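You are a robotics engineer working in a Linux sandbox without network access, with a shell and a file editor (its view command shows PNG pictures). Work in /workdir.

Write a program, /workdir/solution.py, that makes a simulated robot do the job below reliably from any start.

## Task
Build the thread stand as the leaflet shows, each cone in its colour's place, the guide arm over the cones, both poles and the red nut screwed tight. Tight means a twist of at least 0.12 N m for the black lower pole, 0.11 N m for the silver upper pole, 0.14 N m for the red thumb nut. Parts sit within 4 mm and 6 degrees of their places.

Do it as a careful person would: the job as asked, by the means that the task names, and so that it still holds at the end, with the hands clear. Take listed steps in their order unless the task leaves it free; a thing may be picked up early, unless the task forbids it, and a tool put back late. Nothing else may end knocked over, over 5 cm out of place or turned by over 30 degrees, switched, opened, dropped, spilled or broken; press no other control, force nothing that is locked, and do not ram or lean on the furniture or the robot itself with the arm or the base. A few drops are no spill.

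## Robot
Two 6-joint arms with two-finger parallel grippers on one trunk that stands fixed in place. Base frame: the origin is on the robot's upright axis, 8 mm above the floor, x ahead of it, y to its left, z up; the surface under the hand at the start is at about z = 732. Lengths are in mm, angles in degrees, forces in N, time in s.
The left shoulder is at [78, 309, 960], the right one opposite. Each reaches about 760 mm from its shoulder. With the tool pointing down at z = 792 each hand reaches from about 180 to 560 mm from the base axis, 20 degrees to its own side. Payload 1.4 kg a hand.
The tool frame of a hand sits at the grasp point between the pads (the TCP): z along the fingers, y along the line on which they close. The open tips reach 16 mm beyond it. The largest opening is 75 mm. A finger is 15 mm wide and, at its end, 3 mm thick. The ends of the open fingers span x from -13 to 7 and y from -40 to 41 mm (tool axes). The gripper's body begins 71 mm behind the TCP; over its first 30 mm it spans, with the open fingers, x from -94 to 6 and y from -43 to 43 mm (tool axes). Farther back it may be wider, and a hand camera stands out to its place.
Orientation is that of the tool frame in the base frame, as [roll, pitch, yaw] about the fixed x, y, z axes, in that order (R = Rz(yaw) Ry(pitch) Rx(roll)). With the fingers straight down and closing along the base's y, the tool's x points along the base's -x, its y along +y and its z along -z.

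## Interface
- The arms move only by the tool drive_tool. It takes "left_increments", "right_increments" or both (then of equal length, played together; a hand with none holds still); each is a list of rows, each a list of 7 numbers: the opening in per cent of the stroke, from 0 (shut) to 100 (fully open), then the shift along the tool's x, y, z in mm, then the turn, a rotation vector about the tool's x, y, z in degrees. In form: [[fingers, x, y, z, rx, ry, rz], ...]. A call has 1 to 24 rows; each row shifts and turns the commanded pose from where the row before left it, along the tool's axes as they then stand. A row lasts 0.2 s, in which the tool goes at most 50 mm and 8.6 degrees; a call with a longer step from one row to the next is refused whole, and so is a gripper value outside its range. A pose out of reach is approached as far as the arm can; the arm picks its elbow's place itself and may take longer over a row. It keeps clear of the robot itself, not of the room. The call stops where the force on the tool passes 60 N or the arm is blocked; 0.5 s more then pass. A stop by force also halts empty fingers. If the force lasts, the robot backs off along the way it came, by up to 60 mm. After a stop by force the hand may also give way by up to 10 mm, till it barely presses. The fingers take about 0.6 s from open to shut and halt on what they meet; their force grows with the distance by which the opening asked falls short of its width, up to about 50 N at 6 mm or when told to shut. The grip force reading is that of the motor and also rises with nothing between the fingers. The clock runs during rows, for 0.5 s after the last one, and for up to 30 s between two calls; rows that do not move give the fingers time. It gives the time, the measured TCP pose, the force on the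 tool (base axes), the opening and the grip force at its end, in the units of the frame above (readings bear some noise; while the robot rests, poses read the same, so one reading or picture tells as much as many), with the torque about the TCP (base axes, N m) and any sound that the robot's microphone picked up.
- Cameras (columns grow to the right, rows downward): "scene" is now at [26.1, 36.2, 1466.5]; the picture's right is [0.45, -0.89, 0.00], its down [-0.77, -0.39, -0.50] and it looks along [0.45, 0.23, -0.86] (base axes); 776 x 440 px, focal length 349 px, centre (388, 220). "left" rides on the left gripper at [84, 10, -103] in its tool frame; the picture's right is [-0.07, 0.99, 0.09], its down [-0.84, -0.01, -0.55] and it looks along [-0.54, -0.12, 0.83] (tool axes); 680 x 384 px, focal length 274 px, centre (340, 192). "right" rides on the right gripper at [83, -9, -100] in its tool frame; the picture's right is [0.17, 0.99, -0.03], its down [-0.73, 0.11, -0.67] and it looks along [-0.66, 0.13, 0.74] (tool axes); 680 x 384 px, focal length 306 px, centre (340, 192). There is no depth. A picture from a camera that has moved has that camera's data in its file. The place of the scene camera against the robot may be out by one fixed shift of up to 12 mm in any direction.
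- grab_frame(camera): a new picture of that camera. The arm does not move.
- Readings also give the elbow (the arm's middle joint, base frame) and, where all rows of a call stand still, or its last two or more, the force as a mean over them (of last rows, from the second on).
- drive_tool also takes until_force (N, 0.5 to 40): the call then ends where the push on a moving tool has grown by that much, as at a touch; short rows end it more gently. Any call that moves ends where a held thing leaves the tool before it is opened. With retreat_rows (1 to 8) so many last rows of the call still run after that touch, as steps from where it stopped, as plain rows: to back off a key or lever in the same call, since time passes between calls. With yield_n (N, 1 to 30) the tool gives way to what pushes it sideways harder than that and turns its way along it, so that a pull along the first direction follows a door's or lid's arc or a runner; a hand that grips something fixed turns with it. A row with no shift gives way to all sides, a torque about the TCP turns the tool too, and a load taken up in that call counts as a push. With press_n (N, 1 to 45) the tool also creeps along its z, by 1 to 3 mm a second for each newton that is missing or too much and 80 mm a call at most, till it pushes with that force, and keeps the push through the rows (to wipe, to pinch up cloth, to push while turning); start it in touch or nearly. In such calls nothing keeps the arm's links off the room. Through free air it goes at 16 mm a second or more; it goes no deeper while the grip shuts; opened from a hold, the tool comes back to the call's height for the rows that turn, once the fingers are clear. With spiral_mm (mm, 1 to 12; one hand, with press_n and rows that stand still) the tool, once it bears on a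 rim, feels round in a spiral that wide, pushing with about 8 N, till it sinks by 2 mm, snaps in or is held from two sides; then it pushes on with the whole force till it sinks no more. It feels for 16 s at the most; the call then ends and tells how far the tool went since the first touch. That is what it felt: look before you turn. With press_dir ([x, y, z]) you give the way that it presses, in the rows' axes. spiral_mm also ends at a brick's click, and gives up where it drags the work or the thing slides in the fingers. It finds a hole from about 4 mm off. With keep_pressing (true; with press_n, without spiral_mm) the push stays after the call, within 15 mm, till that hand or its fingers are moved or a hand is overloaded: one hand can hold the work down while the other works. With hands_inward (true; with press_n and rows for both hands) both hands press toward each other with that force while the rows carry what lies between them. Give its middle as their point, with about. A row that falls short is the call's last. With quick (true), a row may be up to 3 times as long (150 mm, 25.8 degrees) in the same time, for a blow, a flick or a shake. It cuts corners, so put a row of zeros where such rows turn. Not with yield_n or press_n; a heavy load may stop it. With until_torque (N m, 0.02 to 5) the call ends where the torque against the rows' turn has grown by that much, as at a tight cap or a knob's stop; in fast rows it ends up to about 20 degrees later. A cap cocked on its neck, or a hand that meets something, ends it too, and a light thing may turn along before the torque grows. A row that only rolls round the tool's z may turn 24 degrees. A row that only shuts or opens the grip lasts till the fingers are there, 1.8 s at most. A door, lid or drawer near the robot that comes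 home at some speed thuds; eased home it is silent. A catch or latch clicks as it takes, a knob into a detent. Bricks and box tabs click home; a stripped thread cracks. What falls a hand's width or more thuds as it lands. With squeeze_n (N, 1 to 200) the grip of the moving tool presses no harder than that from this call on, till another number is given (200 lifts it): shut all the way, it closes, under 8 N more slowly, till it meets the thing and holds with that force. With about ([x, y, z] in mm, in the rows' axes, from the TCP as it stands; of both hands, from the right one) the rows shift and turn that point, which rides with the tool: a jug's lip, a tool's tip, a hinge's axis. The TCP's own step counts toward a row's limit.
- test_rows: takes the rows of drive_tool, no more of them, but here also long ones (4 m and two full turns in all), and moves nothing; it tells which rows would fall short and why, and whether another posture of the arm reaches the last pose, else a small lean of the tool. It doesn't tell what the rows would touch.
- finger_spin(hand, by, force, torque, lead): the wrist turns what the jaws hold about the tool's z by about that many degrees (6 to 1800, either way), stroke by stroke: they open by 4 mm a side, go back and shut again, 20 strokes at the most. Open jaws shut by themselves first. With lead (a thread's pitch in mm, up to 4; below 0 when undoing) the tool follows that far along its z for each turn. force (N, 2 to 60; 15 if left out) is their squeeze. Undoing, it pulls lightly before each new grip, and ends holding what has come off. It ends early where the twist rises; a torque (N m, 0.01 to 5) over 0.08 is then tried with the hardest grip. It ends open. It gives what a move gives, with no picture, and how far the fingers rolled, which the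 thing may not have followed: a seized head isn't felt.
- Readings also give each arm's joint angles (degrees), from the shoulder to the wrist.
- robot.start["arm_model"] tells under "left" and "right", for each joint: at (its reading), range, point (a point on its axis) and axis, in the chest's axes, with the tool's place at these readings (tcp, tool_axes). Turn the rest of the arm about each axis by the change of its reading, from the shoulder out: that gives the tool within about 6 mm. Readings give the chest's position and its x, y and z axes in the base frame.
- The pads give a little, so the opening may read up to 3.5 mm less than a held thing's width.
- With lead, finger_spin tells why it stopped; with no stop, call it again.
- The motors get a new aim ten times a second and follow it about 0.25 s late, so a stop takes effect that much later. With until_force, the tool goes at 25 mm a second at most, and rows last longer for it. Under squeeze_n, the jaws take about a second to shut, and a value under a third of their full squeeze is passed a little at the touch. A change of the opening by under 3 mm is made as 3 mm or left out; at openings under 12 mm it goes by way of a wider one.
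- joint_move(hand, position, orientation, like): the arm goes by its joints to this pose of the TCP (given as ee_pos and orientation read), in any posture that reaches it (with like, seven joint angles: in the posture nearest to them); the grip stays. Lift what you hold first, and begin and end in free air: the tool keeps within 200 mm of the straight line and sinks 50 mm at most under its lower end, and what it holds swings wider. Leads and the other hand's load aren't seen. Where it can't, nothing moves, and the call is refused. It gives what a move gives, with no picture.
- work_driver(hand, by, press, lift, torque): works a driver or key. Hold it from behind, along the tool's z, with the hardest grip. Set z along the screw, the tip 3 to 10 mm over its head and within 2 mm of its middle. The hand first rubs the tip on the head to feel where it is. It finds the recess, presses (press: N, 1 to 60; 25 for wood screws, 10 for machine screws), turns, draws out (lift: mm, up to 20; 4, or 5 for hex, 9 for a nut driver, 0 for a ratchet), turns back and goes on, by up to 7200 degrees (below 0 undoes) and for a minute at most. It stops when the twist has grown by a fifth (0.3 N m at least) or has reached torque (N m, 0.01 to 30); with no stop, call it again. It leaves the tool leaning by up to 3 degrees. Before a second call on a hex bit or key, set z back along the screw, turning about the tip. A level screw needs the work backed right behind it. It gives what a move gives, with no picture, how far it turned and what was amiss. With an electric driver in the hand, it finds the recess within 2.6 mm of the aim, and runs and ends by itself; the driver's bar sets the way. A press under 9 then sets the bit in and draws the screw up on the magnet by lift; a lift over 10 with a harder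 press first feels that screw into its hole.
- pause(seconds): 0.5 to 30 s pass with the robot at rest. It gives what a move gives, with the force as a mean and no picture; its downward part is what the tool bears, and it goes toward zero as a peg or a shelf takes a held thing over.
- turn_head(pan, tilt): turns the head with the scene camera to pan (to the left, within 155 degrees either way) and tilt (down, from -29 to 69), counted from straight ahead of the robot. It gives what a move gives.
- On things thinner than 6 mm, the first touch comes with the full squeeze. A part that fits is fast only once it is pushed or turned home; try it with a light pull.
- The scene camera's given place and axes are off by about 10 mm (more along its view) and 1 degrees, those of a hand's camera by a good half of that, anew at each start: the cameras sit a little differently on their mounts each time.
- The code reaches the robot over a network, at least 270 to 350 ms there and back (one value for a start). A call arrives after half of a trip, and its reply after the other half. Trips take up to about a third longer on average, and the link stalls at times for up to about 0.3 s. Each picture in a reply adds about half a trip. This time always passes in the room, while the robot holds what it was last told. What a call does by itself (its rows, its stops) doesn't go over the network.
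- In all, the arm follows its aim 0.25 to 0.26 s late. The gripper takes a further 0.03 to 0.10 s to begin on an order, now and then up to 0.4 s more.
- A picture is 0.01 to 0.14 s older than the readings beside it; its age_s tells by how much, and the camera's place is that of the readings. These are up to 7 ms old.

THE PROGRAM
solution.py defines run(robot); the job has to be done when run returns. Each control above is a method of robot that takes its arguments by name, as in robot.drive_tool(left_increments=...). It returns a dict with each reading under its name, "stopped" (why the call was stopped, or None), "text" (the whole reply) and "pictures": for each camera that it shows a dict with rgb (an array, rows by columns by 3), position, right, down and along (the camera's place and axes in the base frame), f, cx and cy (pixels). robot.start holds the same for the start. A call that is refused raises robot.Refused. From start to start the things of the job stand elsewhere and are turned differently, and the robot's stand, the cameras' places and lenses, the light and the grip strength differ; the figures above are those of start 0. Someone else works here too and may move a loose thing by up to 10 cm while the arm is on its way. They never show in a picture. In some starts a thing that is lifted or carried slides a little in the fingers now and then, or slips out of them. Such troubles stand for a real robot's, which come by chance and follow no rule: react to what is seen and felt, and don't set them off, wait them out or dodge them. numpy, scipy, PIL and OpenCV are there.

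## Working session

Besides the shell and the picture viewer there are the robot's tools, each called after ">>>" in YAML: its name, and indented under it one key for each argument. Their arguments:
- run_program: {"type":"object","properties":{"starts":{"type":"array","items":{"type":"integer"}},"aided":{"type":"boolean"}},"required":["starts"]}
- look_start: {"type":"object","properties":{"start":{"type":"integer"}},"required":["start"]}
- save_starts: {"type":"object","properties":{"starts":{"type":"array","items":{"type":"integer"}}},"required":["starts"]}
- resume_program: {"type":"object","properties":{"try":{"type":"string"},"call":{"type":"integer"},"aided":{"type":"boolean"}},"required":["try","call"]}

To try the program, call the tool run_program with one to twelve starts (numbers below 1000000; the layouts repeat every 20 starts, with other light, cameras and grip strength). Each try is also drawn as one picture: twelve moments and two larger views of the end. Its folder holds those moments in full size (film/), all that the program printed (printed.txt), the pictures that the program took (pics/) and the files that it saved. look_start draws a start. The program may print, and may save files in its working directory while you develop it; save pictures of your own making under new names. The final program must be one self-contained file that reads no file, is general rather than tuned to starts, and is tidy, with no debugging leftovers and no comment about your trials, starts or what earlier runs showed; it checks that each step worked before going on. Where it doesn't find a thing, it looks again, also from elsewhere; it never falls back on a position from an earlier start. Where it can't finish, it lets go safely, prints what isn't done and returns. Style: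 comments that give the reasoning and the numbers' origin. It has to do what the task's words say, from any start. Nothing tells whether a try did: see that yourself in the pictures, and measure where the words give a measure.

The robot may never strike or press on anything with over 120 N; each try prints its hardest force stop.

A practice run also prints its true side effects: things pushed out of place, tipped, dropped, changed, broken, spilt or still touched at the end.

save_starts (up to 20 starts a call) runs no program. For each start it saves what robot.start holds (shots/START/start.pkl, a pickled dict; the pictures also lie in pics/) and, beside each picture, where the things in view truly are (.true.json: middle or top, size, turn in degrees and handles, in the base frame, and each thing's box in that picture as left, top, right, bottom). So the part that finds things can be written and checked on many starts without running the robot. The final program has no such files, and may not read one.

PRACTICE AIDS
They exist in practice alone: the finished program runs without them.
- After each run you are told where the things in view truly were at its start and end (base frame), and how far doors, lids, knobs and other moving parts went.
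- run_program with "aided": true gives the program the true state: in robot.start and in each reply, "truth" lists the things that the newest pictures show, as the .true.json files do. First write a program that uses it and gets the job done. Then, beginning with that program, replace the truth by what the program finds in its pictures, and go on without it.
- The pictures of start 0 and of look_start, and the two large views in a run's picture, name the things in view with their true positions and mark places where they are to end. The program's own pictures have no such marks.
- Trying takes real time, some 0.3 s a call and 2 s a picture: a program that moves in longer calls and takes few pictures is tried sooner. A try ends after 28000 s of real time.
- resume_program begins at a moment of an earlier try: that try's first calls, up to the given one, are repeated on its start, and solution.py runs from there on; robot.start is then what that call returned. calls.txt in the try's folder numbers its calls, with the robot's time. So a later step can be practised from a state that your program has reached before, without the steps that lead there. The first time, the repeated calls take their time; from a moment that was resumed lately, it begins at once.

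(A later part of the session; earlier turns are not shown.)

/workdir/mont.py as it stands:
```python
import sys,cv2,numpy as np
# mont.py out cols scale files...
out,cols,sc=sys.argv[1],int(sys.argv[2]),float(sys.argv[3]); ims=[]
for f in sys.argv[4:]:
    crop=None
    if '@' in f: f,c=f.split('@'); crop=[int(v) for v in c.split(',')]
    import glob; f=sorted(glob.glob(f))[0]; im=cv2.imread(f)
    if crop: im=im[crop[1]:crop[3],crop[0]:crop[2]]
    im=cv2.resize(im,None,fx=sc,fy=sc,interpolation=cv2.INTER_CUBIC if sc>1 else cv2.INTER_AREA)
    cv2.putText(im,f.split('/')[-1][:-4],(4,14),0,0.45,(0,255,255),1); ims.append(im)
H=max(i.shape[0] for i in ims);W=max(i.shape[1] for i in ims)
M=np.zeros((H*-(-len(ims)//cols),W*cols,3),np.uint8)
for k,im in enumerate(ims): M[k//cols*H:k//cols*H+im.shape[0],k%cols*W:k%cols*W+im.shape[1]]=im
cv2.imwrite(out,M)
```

View /workdir/m.png

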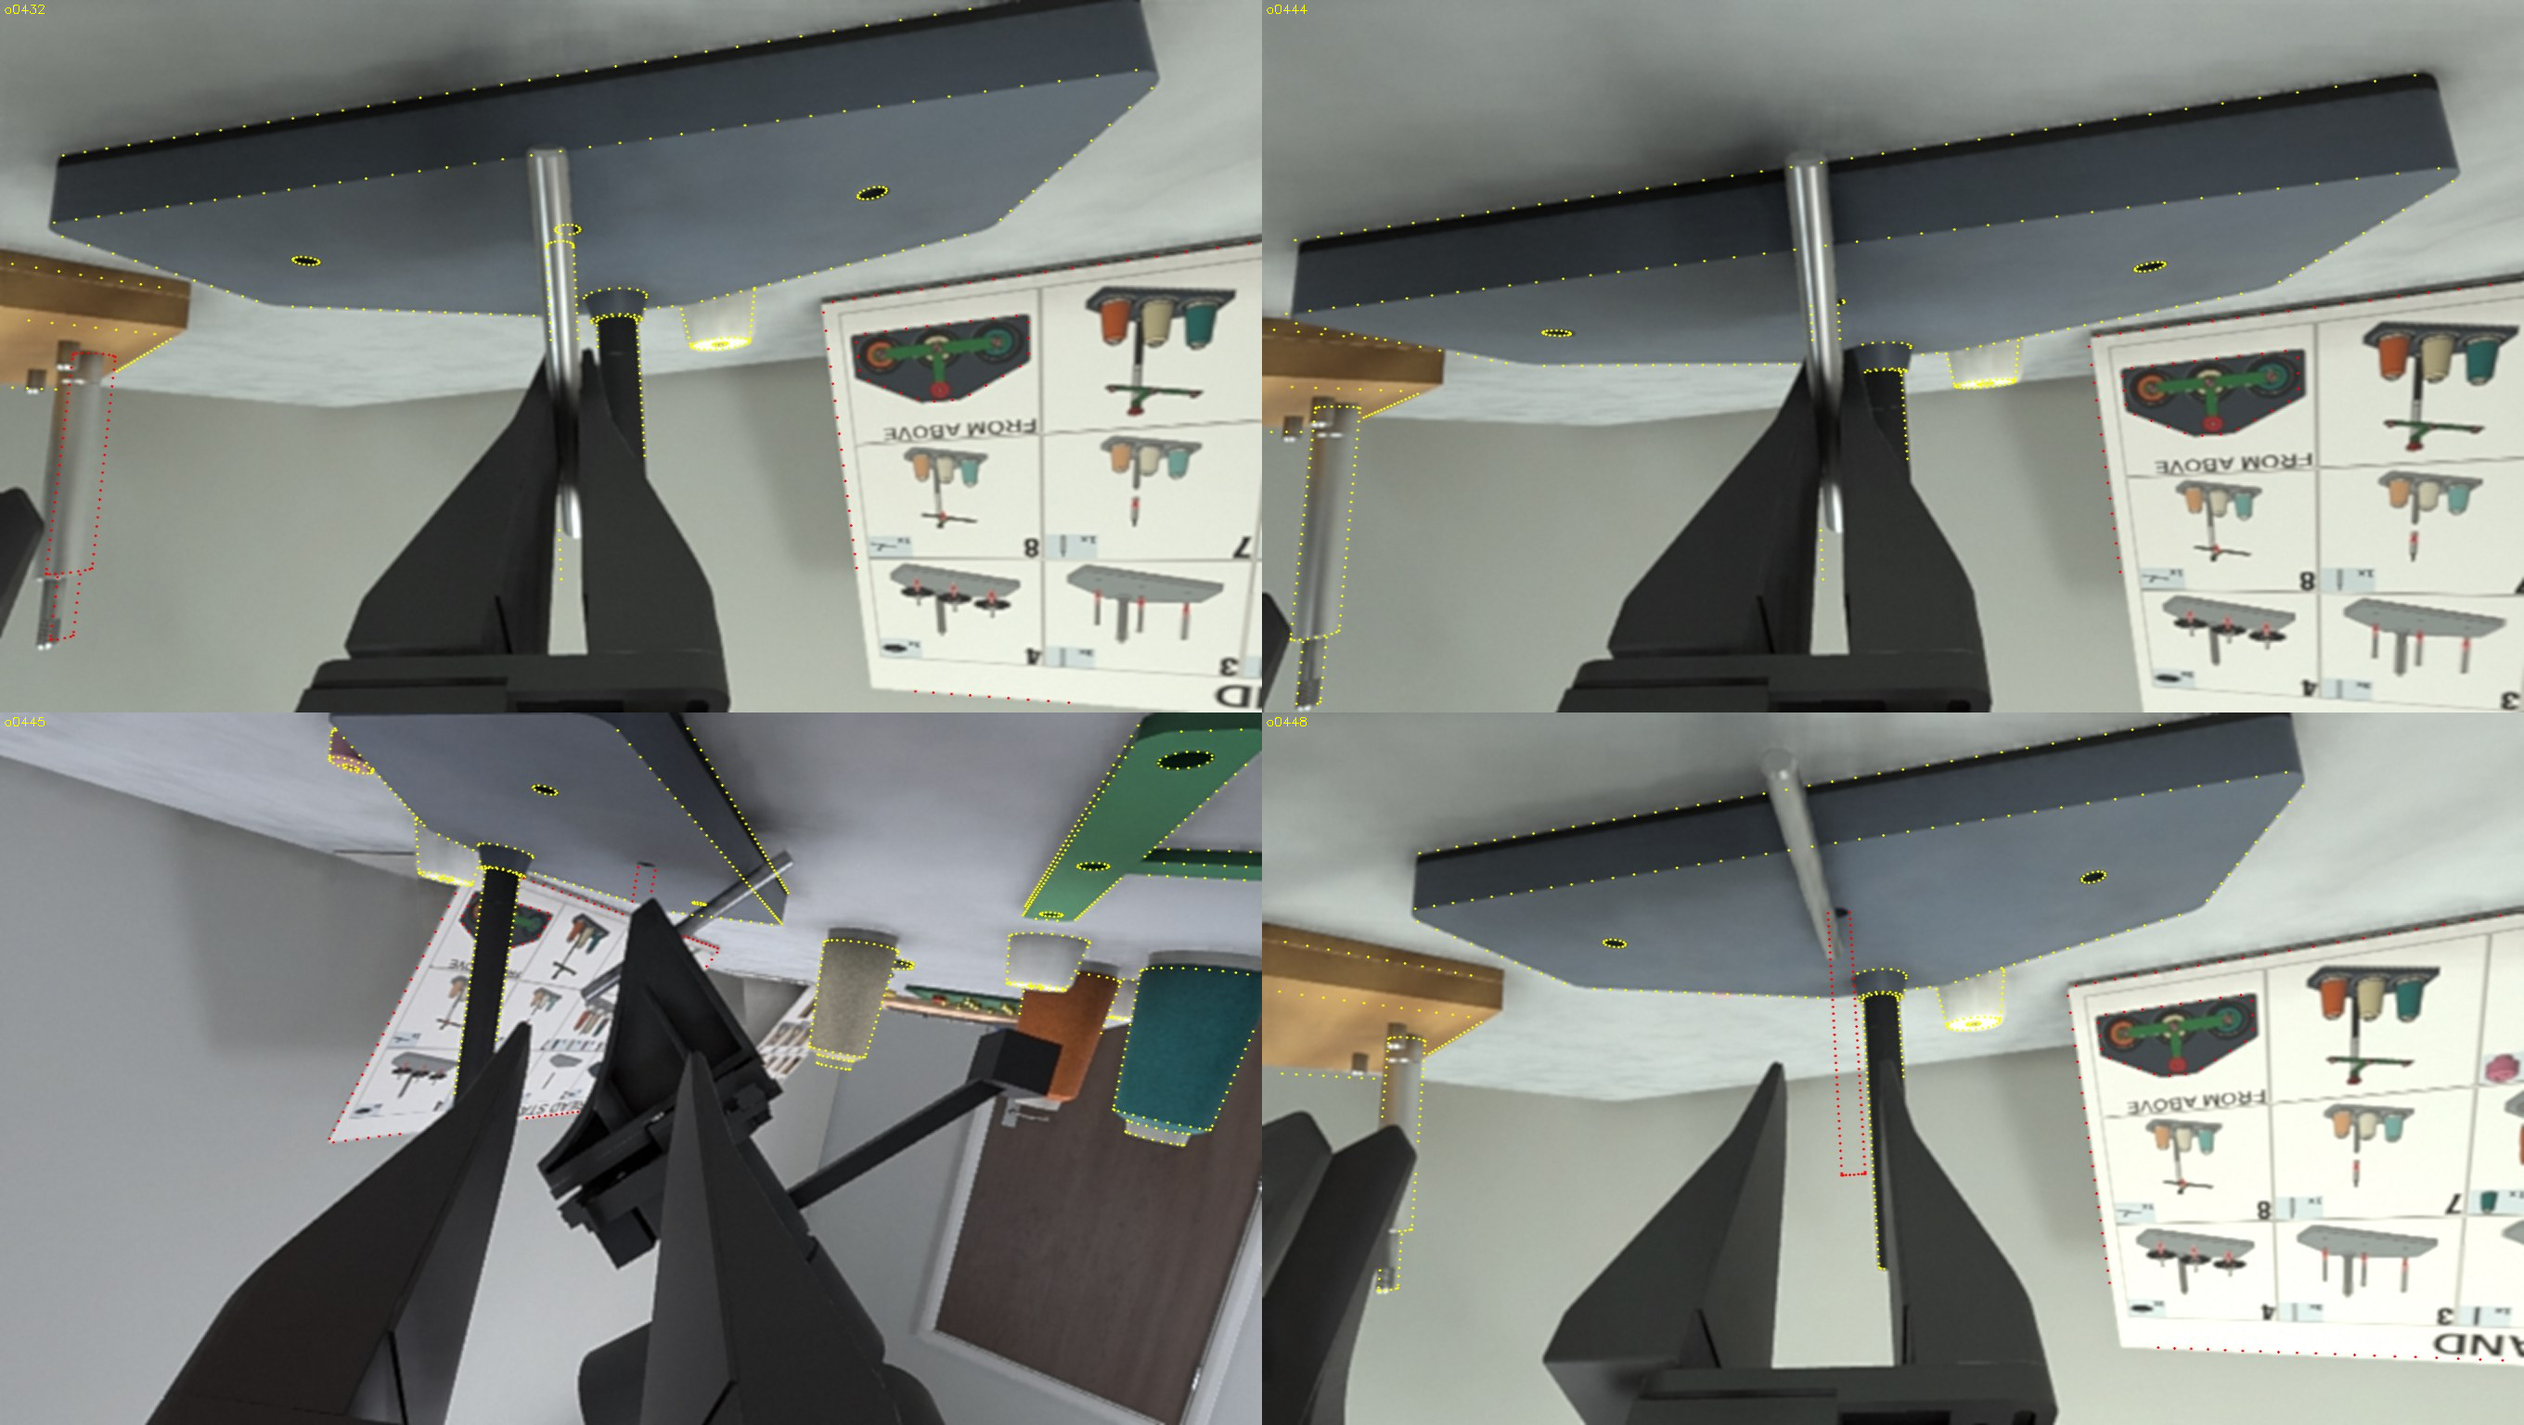

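```bash
cd /workdir && awk '$1>=406 && $1<=592' runs/042_start555/d/out.txt | cut -c1-130 | awk 'NR<22 || NR%3==0' | head -48; sed -n 470,700p src/e_find.py; grep -n "def miss" -B1 -A22 src/d_world.py
```

```text
406    left [  0.     0.52 -15.67] m 0.89 F [4.1, -0.8, -1.2] 25.8
406 == done 7 fit_part spindle t=750 real 724 cpu 65
410   twin 0.60>1.00 9.3 mm 0.3 deg
410 refit nut 11.8 mm 0.0 deg 0.52>0.97
416  rod 0.32
416 examined upper pole 0.85 [ 508.18 -264.29  833.39] (array([ 501.85, -277.46,  831.91]), 0) False
416 upper pole [ 501.7  -277.46  767.91] 25 Hold(hand='right', height=70, bite=11, pitch=72, side=None) True
422   approach -0.1
439    hover [-1.02  0.59  2.63] m 0.97 F [6.6, 5.0, 0.3] 14.8
440    lower 6 [1.31 0.79 0.32] m 0.97 F [1.4, -0.1, 2.2] 14.8
441    stir 6 [1.31 0.51 0.54] m 0.97 F [-3.4, -3.4, 0.7] 14.8
444    rest [5.2  3.43 6.23] m 1.00 F [-10.4, -6.6, -1.0] 14.8
458    hover [-1.06 -0.49  3.92] m 0.97 F [-2.3, -0.9, -0.4] 14.8
459    lower 6 [ 2.85 -0.52  0.75] m 0.97 F [-2.7, -2.2, 2.2] 14.8
460    stir 6 [4.81 1.45 1.22] m 0.97 F [2.0, 0.5, 3.1] 14.8
463    rest [9.3  0.51 2.06] m 0.98 F [0.5, 0.0, 0.5] 14.8
474    hover [-1.57 -0.28  3.12] m 0.95 F [-5.1, -4.5, -0.3] 14.8
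475    lower 6 [ 2.61 -0.95  0.95] m 0.95 F [1.9, 1.4, 2.7] 14.8
476    stir 6 [-0.01 -2.55 -5.54] m 0.95 F [5.9, 1.7, -0.7] 14.8
477    lower 10 [  0.4   -2.34 -10.33] m 0.95 F [-8.8, -6.8, -1.7] 14.8
480    rest [ 4.54 -3.95 -9.16] m 0.96 F [-7.0, -4.9, -1.3] 14.8
495    lower 6 [3.05 2.13 1.  ] m 0.97 F [2.7, 0.8, 3.2] 14.8
509    hover [-1.2  -0.4   3.62] m 0.95 F [-1.9, -1.6, -2.8] 14.8
514    rest [2.34 1.89 2.22] m 0.96 F [-7.3, -3.5, -1.8] 14.8
528    stir 6 [1.33 0.59 0.87] m 0.98 F [1.0, 0.5, 2.0] 14.8
539    hover [-1.59  1.13  3.61] m 0.97 F [-9.3, -6.3, -3.3] 14.8
544    rest [ -1.38   0.8  -10.79] m 0.93 F [-9.3, -6.5, -1.8] 14.8
560    lower 6 [-1.69  0.71 -3.06] m 0.97 F [0.2, -1.1, 1.9] 14.8
565    rest [-3.03 -0.49 -9.42] m 0.89 F [4.6, 3.2, -0.3] 14.8
576    lower 6 [-1.11 -0.46 -3.96] m 1.00 F [4.4, 2.6, 0.6] 14.8
581   > heard: thud
590 forgot [] found 0
        spin = min(spins, key=lambda spin: abs(wrap(heading(T[:3, 1]) + spin)))
        ray = view.camera.pose()[:3, 3] - T[:3, 3]
        T = shifted(T @ pose(turn(Z * spin)), 9 * leaning * unit(ray))
        thing = try_pose(world, view, kind, T, freedom(kind, T, 2 + 0.004 * norm(ray), leaning))
        if thing:
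            return thing
    return None


def find_fallen(world, view, kind):
    """The same for a thing that may lie on any face."""
    if kind not in COLOURS and view.changed is not None:
        return find_by_change(world, view, kind) or "pole" in kind and find_on_rack(world, view, kind)
    return find_one(world, view, kind, fallen=True) or "pole" in kind and find_on_rack(world, view, kind)


def find_leaflet(world, view):
    """Slide the leaflet's pattern of ink and paper over the table behind the foot."""
    ink = on_leaflet([(-130, 232), (-150, 238), (-170, 240), (-185, 240), (135, 60), (150, 65), (172, 65), (185, 60),
                      (145, 35), (175, 35), (-55, 218), (40, 222), (70, 217), (150, 224), (180, 217), (-165, 128),
                      (-140, 122), (-70, 126), (-40, 120)])
    paper = on_leaflet([(u, v) for u in (-195, -95, 10, 95, 205) for v in (272, 95)]
                       + [(60, 308), (120, 308), (190, 308), (-160, 205), (160, 18), (100, 45), (-110, 45),
                          (10, 45), (105, 150), (205, 150), (10, 150)])
    light = cv2.GaussianBlur(tones(world, view)[..., 0], (0, 0), 1.2)
    foot, C, guesses = world.one("foot").pose()[:3, 3], view.camera.pose(), []
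    places = foot + np.array(list(itertools.product(range(40, 400, 7), range(-350, 550, 7), [0])))
    for yaw, size in itertools.product(range(-122, -57, 4), np.arange(0.76, 1.07, 0.05)):
        R = turn(Z * yaw)
        dark, bright = (sample(light, view.project(places[:, None] + P @ R.T * size, C)) for P in (ink, paper))
        contrast = bright.mean(1) - 2 * bright.std(1) - np.maximum(dark, -0.9).mean(1)
        guesses.append((contrast.max(), size, pose(R, level(places[contrast.argmax()]))))
    for _, size, T in sorted(guesses, key=lambda guess: -guess[0])[:3]:
        world.belief.reset(world.leaflet_size, size, [0.025])
        leaflet = world.add("leaflet", world.table, T, lying(8, 3, 2, 0.5))
        if world.fit(view, [leaflet], world.blockers(), lambda t: t.match > 0.75):
            break
        world.forget(leaflet)


def read_colour_order(world, view):
    """The cones from left to right, from step 6 and from the picture of the finished stand.
    None unless one order fits clearly best."""
    leaflet, tone = world.one("leaflet"), tones(world, view)
    printed = {"teal cone": (-0.7, 0.0), "orange cone": (0.6, -0.5), "cream cone": (0.05, -0.2)}
    misfits = dict.fromkeys(itertools.permutations(CONES), 0.0)
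    for spots in ([(-77.5, 164), (-53.5, 160), (-30.5, 156)], [(34.5, 46), (54.5, 42.5), (72, 39)]):
        P = leaflet.point(on_leaflet(spots))
        uv = np.round(view.project(P)).astype(int)
        if (view.inside(uv) & world.visible(P, view.camera.pose()[:3, 3], world.blockers(), leaflet)).all():
            for order in misfits:
                misfits[order] += np.sum((tone[uv[:, 1], uv[:, 0], 1:] - [printed[cone] for cone in order]) ** 2)
    first, second = sorted(misfits, key=misfits.get)[:2]
    return first if misfits[second] - misfits[first] > 0.2 else None


def find_on_rack(world, view, kind):
    """The poles mirror the rack, so there they show by their edges rather than their colour.
    They stand behind its block, one on either side."""
    rack = world.one("rack")
    if rack is None:
        return None
    others = paint(view, bodies_of([t for t in world.things if t is not rack]), 2)
    trials = [trial(world, view, kind, pose(p=rack.point([x, 63, RACK_TOP])), lying(11), others) for x in (-43, 43)]
    support, T = max(trials, key=lambda result: result[0])
    return try_pose(world, view, kind, T, lying(4), others) if support > 0.65 else None


def find_missing(world, view):
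    """Add whatever of the kit isn't known yet and shows in this picture. Steel that was missed is left
    to a closer search, since wood grain can pass for it."""
    for kind, count in KIT.items():
        sought = kind != "spindle" and not (kind in STEEL and kind in world.missed)
        while sought and len(world.all(kind)) < count:
            thing = (find_on_rack if "pole" in kind else find_one)(world, view, kind)
            if thing is None:
                break
            if kind == "rack":
                for place in RACK_SPINDLES:
                    world.add("spindle", thing, pose(p=place), lying(0.2, tilt=0.4))
        if kind == "foot" and world.one("foot") and not world.one("leaflet") and view.camera.parent is world.head:
            find_leaflet(world, view)


def refit(world, view, thing):
    """Try whether the picture agrees clearly better if the thing has moved a little.
    In a hand it may have slid farther; to believe that takes a still better fit."""
    before, match, support = world.belief.P, thing.match, thing.support
    held = isinstance(thing.parent, Arm)

    def better(t):
        if held:    # too dark there to go by colour; but had it slid very far, it would have fallen out
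            return t.support > support + gain and apart(t.home, t.relative())[0] < 0.6 * t.shape.radius
        likely = plausible if t.parent is world.table else has_colour
        return t.support > support + gain and t.match > 0.7 and likely(world, view, t)

    for width, gain in ((1, 0.15), (2.7, 0.3))[:1 + (held and support < 0.65)]:
        world.belief.P = before.copy()
        thing.loosen(width * thing.leeway())
        if world.fit(view, [thing], world.blockers(), better):
            thing.absorb()
            return True
    world.belief.P, thing.match, thing.support = before, match, support
    return False


def follow_slide(world, view, rod):
    """A rod that has slid down in the fingers still lies on its old side edges. So see whether they run on below it."""
    eye, P = view.camera.pose()[:3, 3], rod.point(np.outer(np.arange(1, 46), -Z))
    side = unit(np.cross(P[-1] - P[0], P[0] - eye)) * rod.shape.solids[0].r0 * rod.scale()
    left, right = view.project(P - side), view.project(P + side)
    others = paint(view, bodies_of([t for t in world.things if t.kind in RODS and t is not rod]), 2)
    shows = world.visible(P, eye, world.blockers(), rod)
    for uv in (left, right):
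        offset, weight = view.nearest_edges(uv, unit(right - left), 1.0)
        shows &= (np.abs(offset) < 1.2) & (weight > 0.4) & view.inside(uv) & ~others[pixels_of(view, uv)]
    run = np.cumsum(shows - 0.6)
    if run.max() > 1.8:     # some 5 mm of edges; a smaller slide is within the fit's reach
        debug("slid", rod.kind, run.argmax() + 1, "%.1f" % run.max())
        rod.local = rod.home = rod.local @ pose(p=-Z * (run.argmax() + 1))
        rod.loosen(0.5 * rod.leeway()[:, 6:])
        world.fit(view, [rod], world.blockers())


def relocate(world, view, carrier):
    """Look all over a picture for the foot or the rack. If it shows better elsewhere, what is on it goes along."""
    load = [t for t in loose_parts(world) if touches(t, carrier) and t.pose()[2, 3] > world.table_z() + 15]
    family = [t for t in world.things if t.root() is carrier] + load
    world.things = [t for t in world.things if t not in family]
    before = world.belief.x.copy(), world.belief.P.copy()
    twin = find_one(world, view, carrier.kind)
    if twin:
        motion = twin.relative() @ inv(carrier.relative())
        world.forget(twin)
        world.belief.x, world.belief.P = before
        debug("  twin %.2f>%.2f" % (carrier.support, twin.support), "%.1f mm %.1f deg" % apart(motion @ carrier.relative(), carrier.relative()))
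        for thing in family if twin.support > carrier.support + 0.08 else ():
            if thing.parent is world.table:
                thing.put(world.table, motion @ thing.relative(), lying(2, thing is carrier))
    world.things = family + world.things


def follow_stand(world, view):
    """A push or a twist can slide the foot, which by then is partly hidden. Try whether it and the parts
    that sit fast on it agree better with a picture if they have moved as a whole."""
    belief, foot, fits = world.belief, world.one("foot"), []
    parts = [t for t in world.things if t.parent is foot and t.kind not in ("guide arm", "eyelet")]
    homes = [shifted(t.home, Z * (t.local - t.home)[2, 3] * (t.kind in THREADS)) for t in parts]
    before, places = (belief.x, belief.P), [t.local for t in parts]
    for thing, home in zip(parts, homes):
        thing.local = home
    blockers = world.blockers()
    shown = [t for t in [foot, *parts] if world.outline(view, t, blockers)]
    for width in (0.05, 1, 2.5) if foot in shown else ():
        belief.x, belief.P = before[0].copy(), np.zeros_like(before[1])
        foot.loosen(width * lying(3, 4, 0))
        world.fit(view, shown, blockers)
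        fits.append((np.mean([t.support for t in shown + [foot] * 2]), foot.relative()))
    belief.x, belief.P = before
    support, T = max(fits, key=lambda fit: fit[0], default=(0, None))
    # A stand at rest gains up to 0.03 by the freedom, one that has slid by 2 mm more than 0.1.
    if support > 0.8 and support > fits[0][0] + 0.06:
        debug("stand moved", apart(foot.relative(), T), "%.2f>%.2f" % (fits[0][0], support))
        foot.put(world.table, T, lying(1, 0.7))
        for thing in parts:
            thing.loosen(0.3 * thing.leeway())
    else:
        for thing, place in zip(parts, places):
            thing.local = place


def fit_swing(world, view, guide):
    """Find how far the guide arm has swung on its pole: roughly by its green, then by its edges."""
    def swung(angle):
        guide.local = turned(guide.home, Z * angle, apply(guide.home, guide.axis))
        return coverage(world, view, guide)

    world.belief.reset(guide.index, 0, np.zeros(6))
    swung(max(range(-180, 180, 3), key=swung))
    guide.loosen(0.6 * guide.leeway())
    return bool(world.fit(view, [guide], world.blockers()))


def in_plain_view(view, thing):
    """Whether most of a thing shows, and from above. At a grazing angle, things merge with those behind."""
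    return thing.shown > 0.5 and unit(view.camera.pose()[:3, 3] - thing.point(thing.shape.middle))[2] > 0.33


def keep_up(world, view):
    """Track the known things in a picture. One that doesn't match is looked for close by. A loose
    one is forgotten if its colour has gone too: someone has moved it, or it never was there."""
    if view.camera.parent is world.head and any(t.built for t in world.things):
        follow_stand(world, view)
    found = world.track(view)
    for thing in list(world.things):
        if thing.match is None or thing.shown < 0.3:
            continue
        if isinstance(thing.parent, Arm):
            if (found or thing.parent is view.camera.parent) and thing.support < 0.85 and refit(world, view, thing):
                found.append(thing)
            if thing in found and thing.kind in RODS and tilt_of(thing.pose()) < 15:
                follow_slide(world, view, thing)
        elif thing.kind == "guide arm" and thing.built and thing in found:
            # The nut lifts its drooping bar. A fit that is off by the bar's thickness still matches half its edges.
            if thing.support < 0.8 and view.camera.parent is not world.head:
                refit(world, view, thing)
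        elif thing.kind == "rack" and thing in found:
            # One that has slid along its own edges still matches half of them.
            if thing.support < 0.8 and view.camera.parent is world.head:
                relocate(world, view, thing)
        elif found and thing not in found and (thing.parent is not world.table or in_plain_view(view, thing)):
            if refit(world, view, thing):
                found.append(thing)
            elif thing.kind in ("foot", "rack"):
                relocate(world, view, thing)
            elif thing.parent is world.table and not has_colour(world, view, thing):
                world.miss(thing)
    return found
127-
128:    def miss(self, thing):
129-        """Forget a thing that has left its place."""
130-        self.missed[thing.kind] = thing.shape, thing.pose(), thing.scale()
131-        self.forget(thing)
132-
133-    def dismiss(self, thing):
134-        """Forget a find that a closer look didn't bear out, and don't be fooled by it again."""
135-        self.phantoms.append((thing.kind, thing.point(thing.shape.middle)))
136-        if thing in self.things:
137-            self.forget(thing)
138-
139-    def all(self, kind):
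140-        return [t for t in self.things if t.kind == kind]
141-
142-    def one(self, kind):
143-        return next(iter(self.all(kind)), None)
144-
145-    def held(self, hand):
146-        return next((t for t in self.things if t.parent is self.arms[hand]), None)
147-
148-    def arm_bodies(self, hand, q=None, gap=None):
149-        arm = self.arms[hand]
150-        frames = arm.frames(q)
```

```bash
cd /workdir && awk '$1>=536 && $1<=592' runs/042_start555/d/out.txt | cut -c1-130; ls runs/042_start555/d | grep -E "o05[3-9]" | tr '\n' ' '; D=runs/042_start555/d; python3 mont.py m.png 2 0.75 $D/o0543.jpg $D/o0544.jpg $D/o0579.jpg $D/o0580.jpg
```

```text
539    hover [-1.59  1.13  3.61] m 0.97 F [-9.3, -6.3, -3.3] 14.8
540    lower 6 [-2.19  0.53 -6.62] m 0.97 F [0.2, 0.7, 1.0] 14.8
541    lower 10 [ -1.59  -0.37 -11.19] m 0.97 F [-1.0, 0.0, 0.8] 14.8
544    rest [ -1.38   0.8  -10.79] m 0.93 F [-9.3, -6.5, -1.8] 14.8
547    pulled [-2.51 -3.53 -7.43] m 0.91 F [-0.2, -0.5, -3.4] 14.8
559    hover [-1.22 -1.17  3.36] m 0.97 F [1.5, 2.3, -1.0] 14.8
560    lower 6 [-1.69  0.71 -3.06] m 0.97 F [0.2, -1.1, 1.9] 14.8
561    stir 6 [-3.79  0.33 -5.87] m 0.97 F [6.9, 4.4, -1.0] 14.8
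562    lower 10 [-2.82  0.87 -7.96] m 0.97 F [-4.5, -4.1, 1.0] 14.8
565    rest [-3.03 -0.49 -9.42] m 0.89 F [4.6, 3.2, -0.3] 14.8
568    pulled [-2.2  -4.27 -3.14] m 0.87 F [-1.7, -0.6, -3.2] 14.8
575    hover [-0.68  0.58  3.05] m 1.00 F [5.0, 3.3, 0.1] 14.8
576    lower 6 [-1.11 -0.46 -3.96] m 1.00 F [4.4, 2.6, 0.6] 14.8
577    lower 10 [-2.65 -0.74 -9.98] m 1.00 F [4.0, 4.2, -0.7] 14.8
580    rest [-3.45 -0.08 -8.86] m 0.82 F [-1.1, -0.6, -2.8] 14.8
581   > heard: thud
584    left [-0.   -0.   -6.14] m 0.18 F [5.2, 4.4, 0.6] 32.8
588 forgot [] found 0
590 forgot [] found 0
590 !! Trying again: the upper pole doesn't show in its seat
o0530.jpg o0531.jpg o0534.jpg o0535.jpg o0537.jpg o0543.jpg o0544.jpg o0546.jpg o0547.jpg o0551.jpg o0552.jpg o0554.jpg o0564.jpg o0565.jpg o0567.jpg o0568.jpg o0572.jpg o0573.jpg o0575.jpg o0579.jpg o0580.jpg o0583.jpg o0584.jpg o0586.jpg o0588.jpg o0590.jpg o0594.jpg o0595.jpg o0596.jpg 
```

View /workdir/m.png

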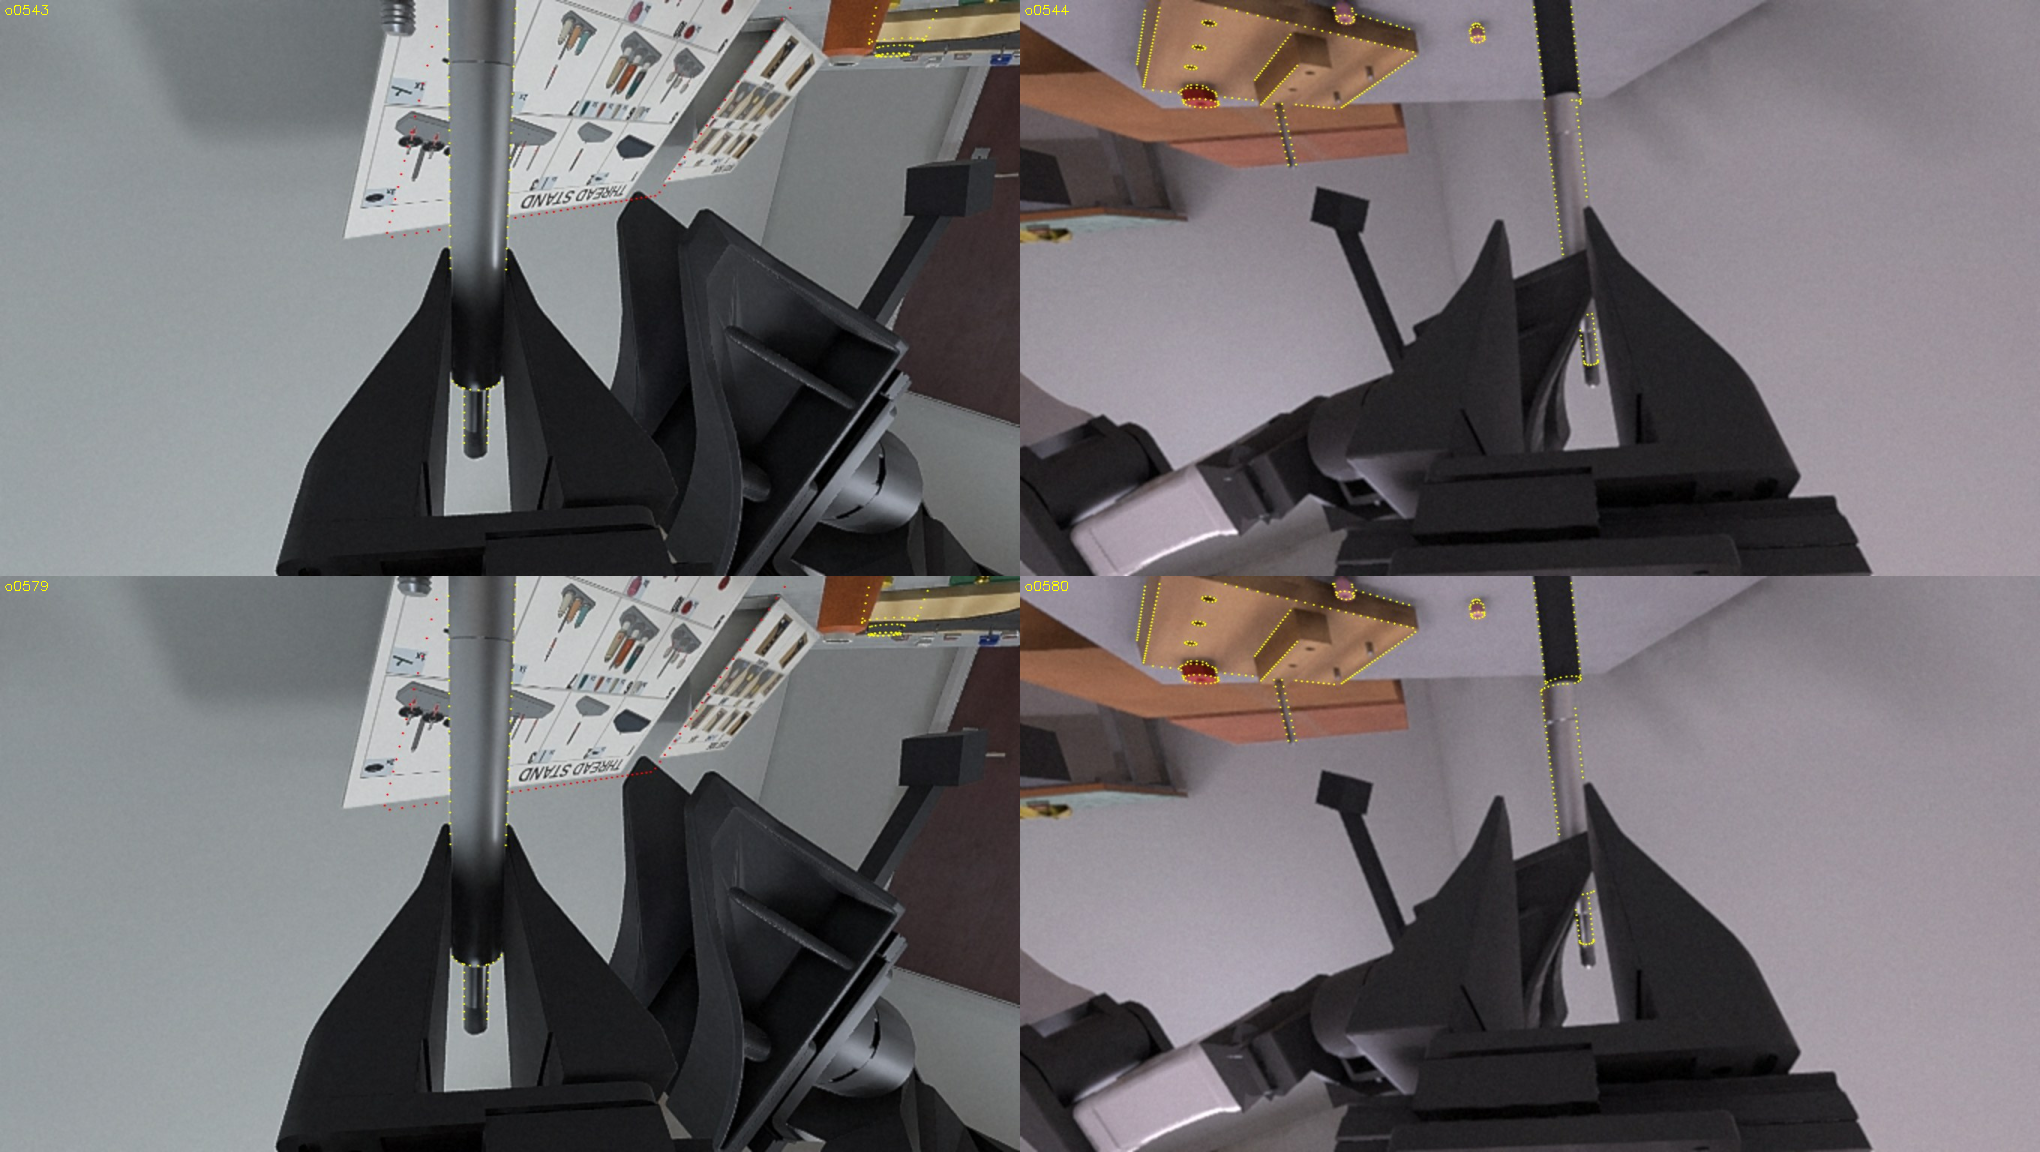

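```bash
cd /workdir && ls runs/042_start555/d | grep -E "o04[2-9]" | tr '\n' ' '; D=runs/042_start555/d; python3 mont.py m.png 3 0.5 $(ls $D/o04[3-9]*.jpg | head -18); cat src/d_world.py | sed -n 150,327p
```

```text
o0421.jpg o0423.jpg o0431.jpg o0432.jpg o0434.jpg o0435.jpg o0437.jpg o0443.jpg o0444.jpg o0447.jpg o0448.jpg o0450.jpg o0462.jpg o0463.jpg o0466.jpg o0467.jpg o0469.jpg o0479.jpg o0480.jpg o0482.jpg o0483.jpg o0487.jpg o0488.jpg o0490.jpg o0498.jpg o0499.jpg         frames = arm.frames(q)
        return (hand_bodies(frames[6], arm.gap if gap is None else gap)
                + [(WRIST, frames[3], 1.0), (FOREARM, frames[2], 1.0), (UPPER_ARM, frames[1], 1.0)])

    def robot_bodies(self, hands=HANDS):
        return [body for hand in hands for body in self.arm_bodies(hand)] + [(TRUNK, np.eye(4), 1.0)]

    def view(self, name, picture):
        read = camera_pose(picture)
        if name == "scene":
            self.head.read = read
        else:
            self.arms[name].moved_to(read @ inv(self.cameras[name].local))
        return View(picture, self.cameras[name])

    def blockers(self, hands=HANDS):
        """All that can hide an edge: (shape, inverse pose, scale, thing or None)."""
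        return ([(t.shape, inv(t.pose()), t.scale(), t) for t in self.things]
                + [(shape, inv(T), 1.0, None) for shape, T, _ in self.robot_bodies(hands)])

    def visible(self, P, eye, blockers, owner=None):
        """Which points the eye sees. Other bodies are grown, since their edges confuse too."""
        seen = np.ones(len(P), bool)
        middle = P.mean(0)
        width, way = norm(P - middle, axis=1).max(), unit(middle - eye)
        for shape, into, scale, thing in blockers:
            local_eye = apply(into, eye) / scale
            to_middle = shape.middle - local_eye
            if shape is HOUSING and norm(to_middle) < 75:
                continue        # the eye's own
            if norm(to_middle) ** 2 - (to_middle @ into[:3, :3] @ way) ** 2 < (shape.radius + 2 * width + 5) ** 2:
                grow = -0.15 if thing is not None and (thing is owner or thing.kind in CARRIERS) else 1.0
                seen &= ~shape.hides(apply(into, P) / scale, local_eye, grow)
        return seen

    def outline(self, view, body, blockers):
        """The body's visible edges, or None if too little of it shows."""
        C, T, scale = view.camera.pose(), body.pose(), body.scale()
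        eye = apply(inv(T), C[:3, 3]) / scale
        points, tangents, sure = body.shape.edges(eye, norm(eye - body.shape.middle) / view.f)
        P = apply(T, points * scale)
        # Closer than 65 mm, the model's own errors would be more than a pixel.
        seen = view.inside(view.project(P, C)) & ((P - C[:3, 3]) @ C[:3, 2] > 65)
        if seen.any():
            seen[seen] = self.visible(P[seen], C[:3, 3], blockers, body)
            body.shown = seen.sum() / max(1, (~body.shape.hides(points, eye, -0.15)).sum())
        return Outline(body, view, points[seen], tangents[seen], sure[seen]) if (seen & sure).sum() >= 8 else None

    def predict(self, view, outlines):
        C, V = view.camera.pose(), view.camera.twists()
        return [outline.predict(C, V) for outline in outlines]

    def search(self, view, outlines, ignore=None):
        """Move the state to where the outlines lie best on edges, within its doubt."""
        belief = self.belief
        uv, normals, J = (np.concatenate(column) for column in zip(*self.predict(view, outlines)))
        some = np.linspace(0, len(uv) - 1, min(len(uv), 160)).astype(int)
        uv, normals, J = uv[some], normals[some], J[some].reshape(2 * len(some), -1)
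        # The few ways in which the doubt can shift the picture, and by how many pixels each.
        JP = J @ belief.P
        power, modes = np.linalg.eigh(JP @ J.T)
        keep = np.flatnonzero(power > 0.6 ** 2 * len(uv))[::-1][:6]
        if not len(keep):
            return
        power, modes = power[keep], modes[:, keep]
        pixels = np.sqrt(power / len(uv))
        maps = view.edge_maps() if ignore is None else view.edge_maps() * ~ignore
        way = np.round(np.arctan2(normals[:, 1], normals[:, 0]) / np.pi * 8).astype(int) % 8

        def merit(tries):
            at = np.clip(np.round(uv + ((tries * np.sqrt(power)) @ modes.T).reshape(len(tries), -1, 2)),
                         0, view.size - 1).astype(int)
            return maps[way, at[..., 1], at[..., 0]].mean(1) - 0.004 * (tries ** 2).sum(1)

        step = 1.5
        while np.prod(2 * np.floor(3.2 * pixels / step) + 1) > 12000:
            step *= 1.1
        tries = np.array(list(itertools.product(*[np.arange(-n, n + 1) * step / p
                                                  for p, n in zip(pixels, np.floor(3.2 * pixels / step))])))
        best = tries[np.argsort(-merit(tries))[:12]]
        random = np.random.default_rng(0)
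        for width in step * 0.6 ** np.arange(1, 6):
            near = best[:, None] + random.normal(size=(len(best), 50, len(keep))) * np.minimum(width / pixels, 1)
            near[:, 0] = best
            merits = merit(near.reshape(-1, len(keep))).reshape(len(best), -1)
            best = near[np.arange(len(best)), merits.argmax(1)]
        belief.x += JP.T @ modes @ (best[merits.max(1).argmax()] / np.sqrt(power))

    def refine(self, view, outlines, prior):
        """Iterated Kalman update from the state prior. Returns the covariance that goes with
        the new state, and which points of each outline lie on edges."""
        belief = self.belief
        for reach in (2.5, 1.8, 1.3, 1.0, 0.8):
            rows, misfits, hits = [], [], []
            for outline, (uv, normals, J) in zip(outlines, self.predict(view, outlines)):
                offset, weight = view.nearest_edges(uv, normals, reach)
                hits.append((np.abs(offset) < 1.1) & (weight > 0))
                weight = np.sqrt(weight * min(1, 80 / len(uv))) / (1 + (1.5 * offset / reach) ** 2) / (0.5 * reach)
                # Edge errors aren't independent: the model is good to 0.2 mm, and steel mirrors what is
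                # behind it, so a whole outline may be shifted, swollen or tapered. Take that part out.
                distance = norm(apply(outline.body.pose(), outline.points.mean(0)) - view.camera.pose()[:3, 3])
                outward = (uv - uv.mean(0)) / (norm(uv.std(0)) + 1e-6)
                swell = np.sign((outward * normals).sum(1, keepdims=True)) * (2.5 if outline.body.kind in STEEL else 1)
                common = np.c_[normals, swell, swell * outward]
                u, s, _ = np.linalg.svd(common * weight[:, None] * np.hypot(0.15, 0.15 * view.f / distance), False)
                block = np.c_[np.einsum("ni,nij->nj", normals, J), offset] * weight[:, None]
                block -= u @ ((1 - 1 / np.sqrt(1 + s * s))[:, None] * (u.T @ block))
                rows.append(block[:, :-1])
                misfits.append(block[:, -1])
            H, misfit = np.vstack(rows), np.concatenate(misfits)
            used = np.flatnonzero(H.any(0) & (belief.P.diagonal() > 0))
            H, P = H[:, used], belief.P[used]
            information = H.T @ H
            gain = np.linalg.solve(np.eye(len(used)) + P[:, used] @ information, P).T
            belief.x = prior + gain @ H.T @ (misfit + H @ (belief.x - prior)[used])
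        P = belief.P - gain @ information @ P
        return (P + P.T) / 2, hits

    def fit(self, view, bodies, blockers, accept=None, ignore=None):
        """Fit bodies to a picture together, and keep what is learnt from those that match."""
        belief, prior = self.belief, self.belief.x.copy()
        outlines = [o for o in (self.outline(view, body, blockers) for body in bodies) if o]
        if not outlines:
            return []
        self.search(view, outlines, ignore)
        while outlines:
            P, hits = self.refine(view, outlines, prior)
            for outline, hit in zip(outlines, hits):
                outline.body.match, outline.body.support = hit[outline.sure].mean(), hit.mean()
            good = [o for o in outlines if o.body.match >= self.FOUND and (accept is None or accept(o.body))]
            if len(good) == len(outlines):
                belief.P = P
                return [o.body for o in good]
            if sum(min(len(o.points), 60) for o in good) < 0.35 * sum(min(len(o.points), 60) for o in outlines):
                break
            outlines = good
        belief.x = prior
        return []

    def fit_fingers(self, view, hand):
        return len(self.fit(view, [Finger(self.arms[hand], side) for side in FINGERS], [])) == 2

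    def fit_camera(self, view, things):
        """Fit well known things together. If most of them don't match, try again with more play in the arm."""
        belief, arm, fits = self.belief, view.camera.parent, []
        prior = belief.x, belief.P
        for play in (0, 5):
            belief.x, belief.P = prior[0].copy(), prior[1].copy()
            if play:
                arm.strain(play)
            found = self.fit(view, things, self.blockers())
            shown = [t for t in things if t.match is not None and t.parent is not arm]
            share = np.average([t in found for t in shown], weights=[t.shown for t in shown]) if shown else 1
            fits.append((share - 0.04 * play, found, belief.x, belief.P, [(t.match, t.support) for t in things]))
            if share > 0.65 or arm is self.head:
                break
        _, found, belief.x, belief.P, matches = max(fits, key=lambda fit: fit[0])
        for thing, match in zip(things, matches):
            thing.match, thing.support = match
        return found

    def track(self, view):
        """Fit a picture to the known things: the well known ones together, which fixes the
        camera, then each doubtful one by itself. Returns those that were found."""
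        for thing in self.things:
            thing.shown, thing.match = 0.0, None
            if thing.parent is self.table:
                thing.loosen(lying(0.04, 0.01 * (thing.kind in CARRIERS), 0))
        steady = [t for t in self.things if t.steady or t.root() is not t and not t.built
                  or t.parent is self.table and self.unseen_height and t.kind != "leaflet"]
        found = self.fit_camera(view, steady)
        for thing in sorted(self.things, key=lambda t: -t.shape.radius):
            if thing not in steady and thing.kind != "leaflet":
                found += self.fit(view, [thing], self.blockers(), lambda t: has_colour(self, view, t))
        for thing in self.things:
            thing.absorb()
            thing.steady |= thing in found and view.camera.parent is not self.head
        return found
```

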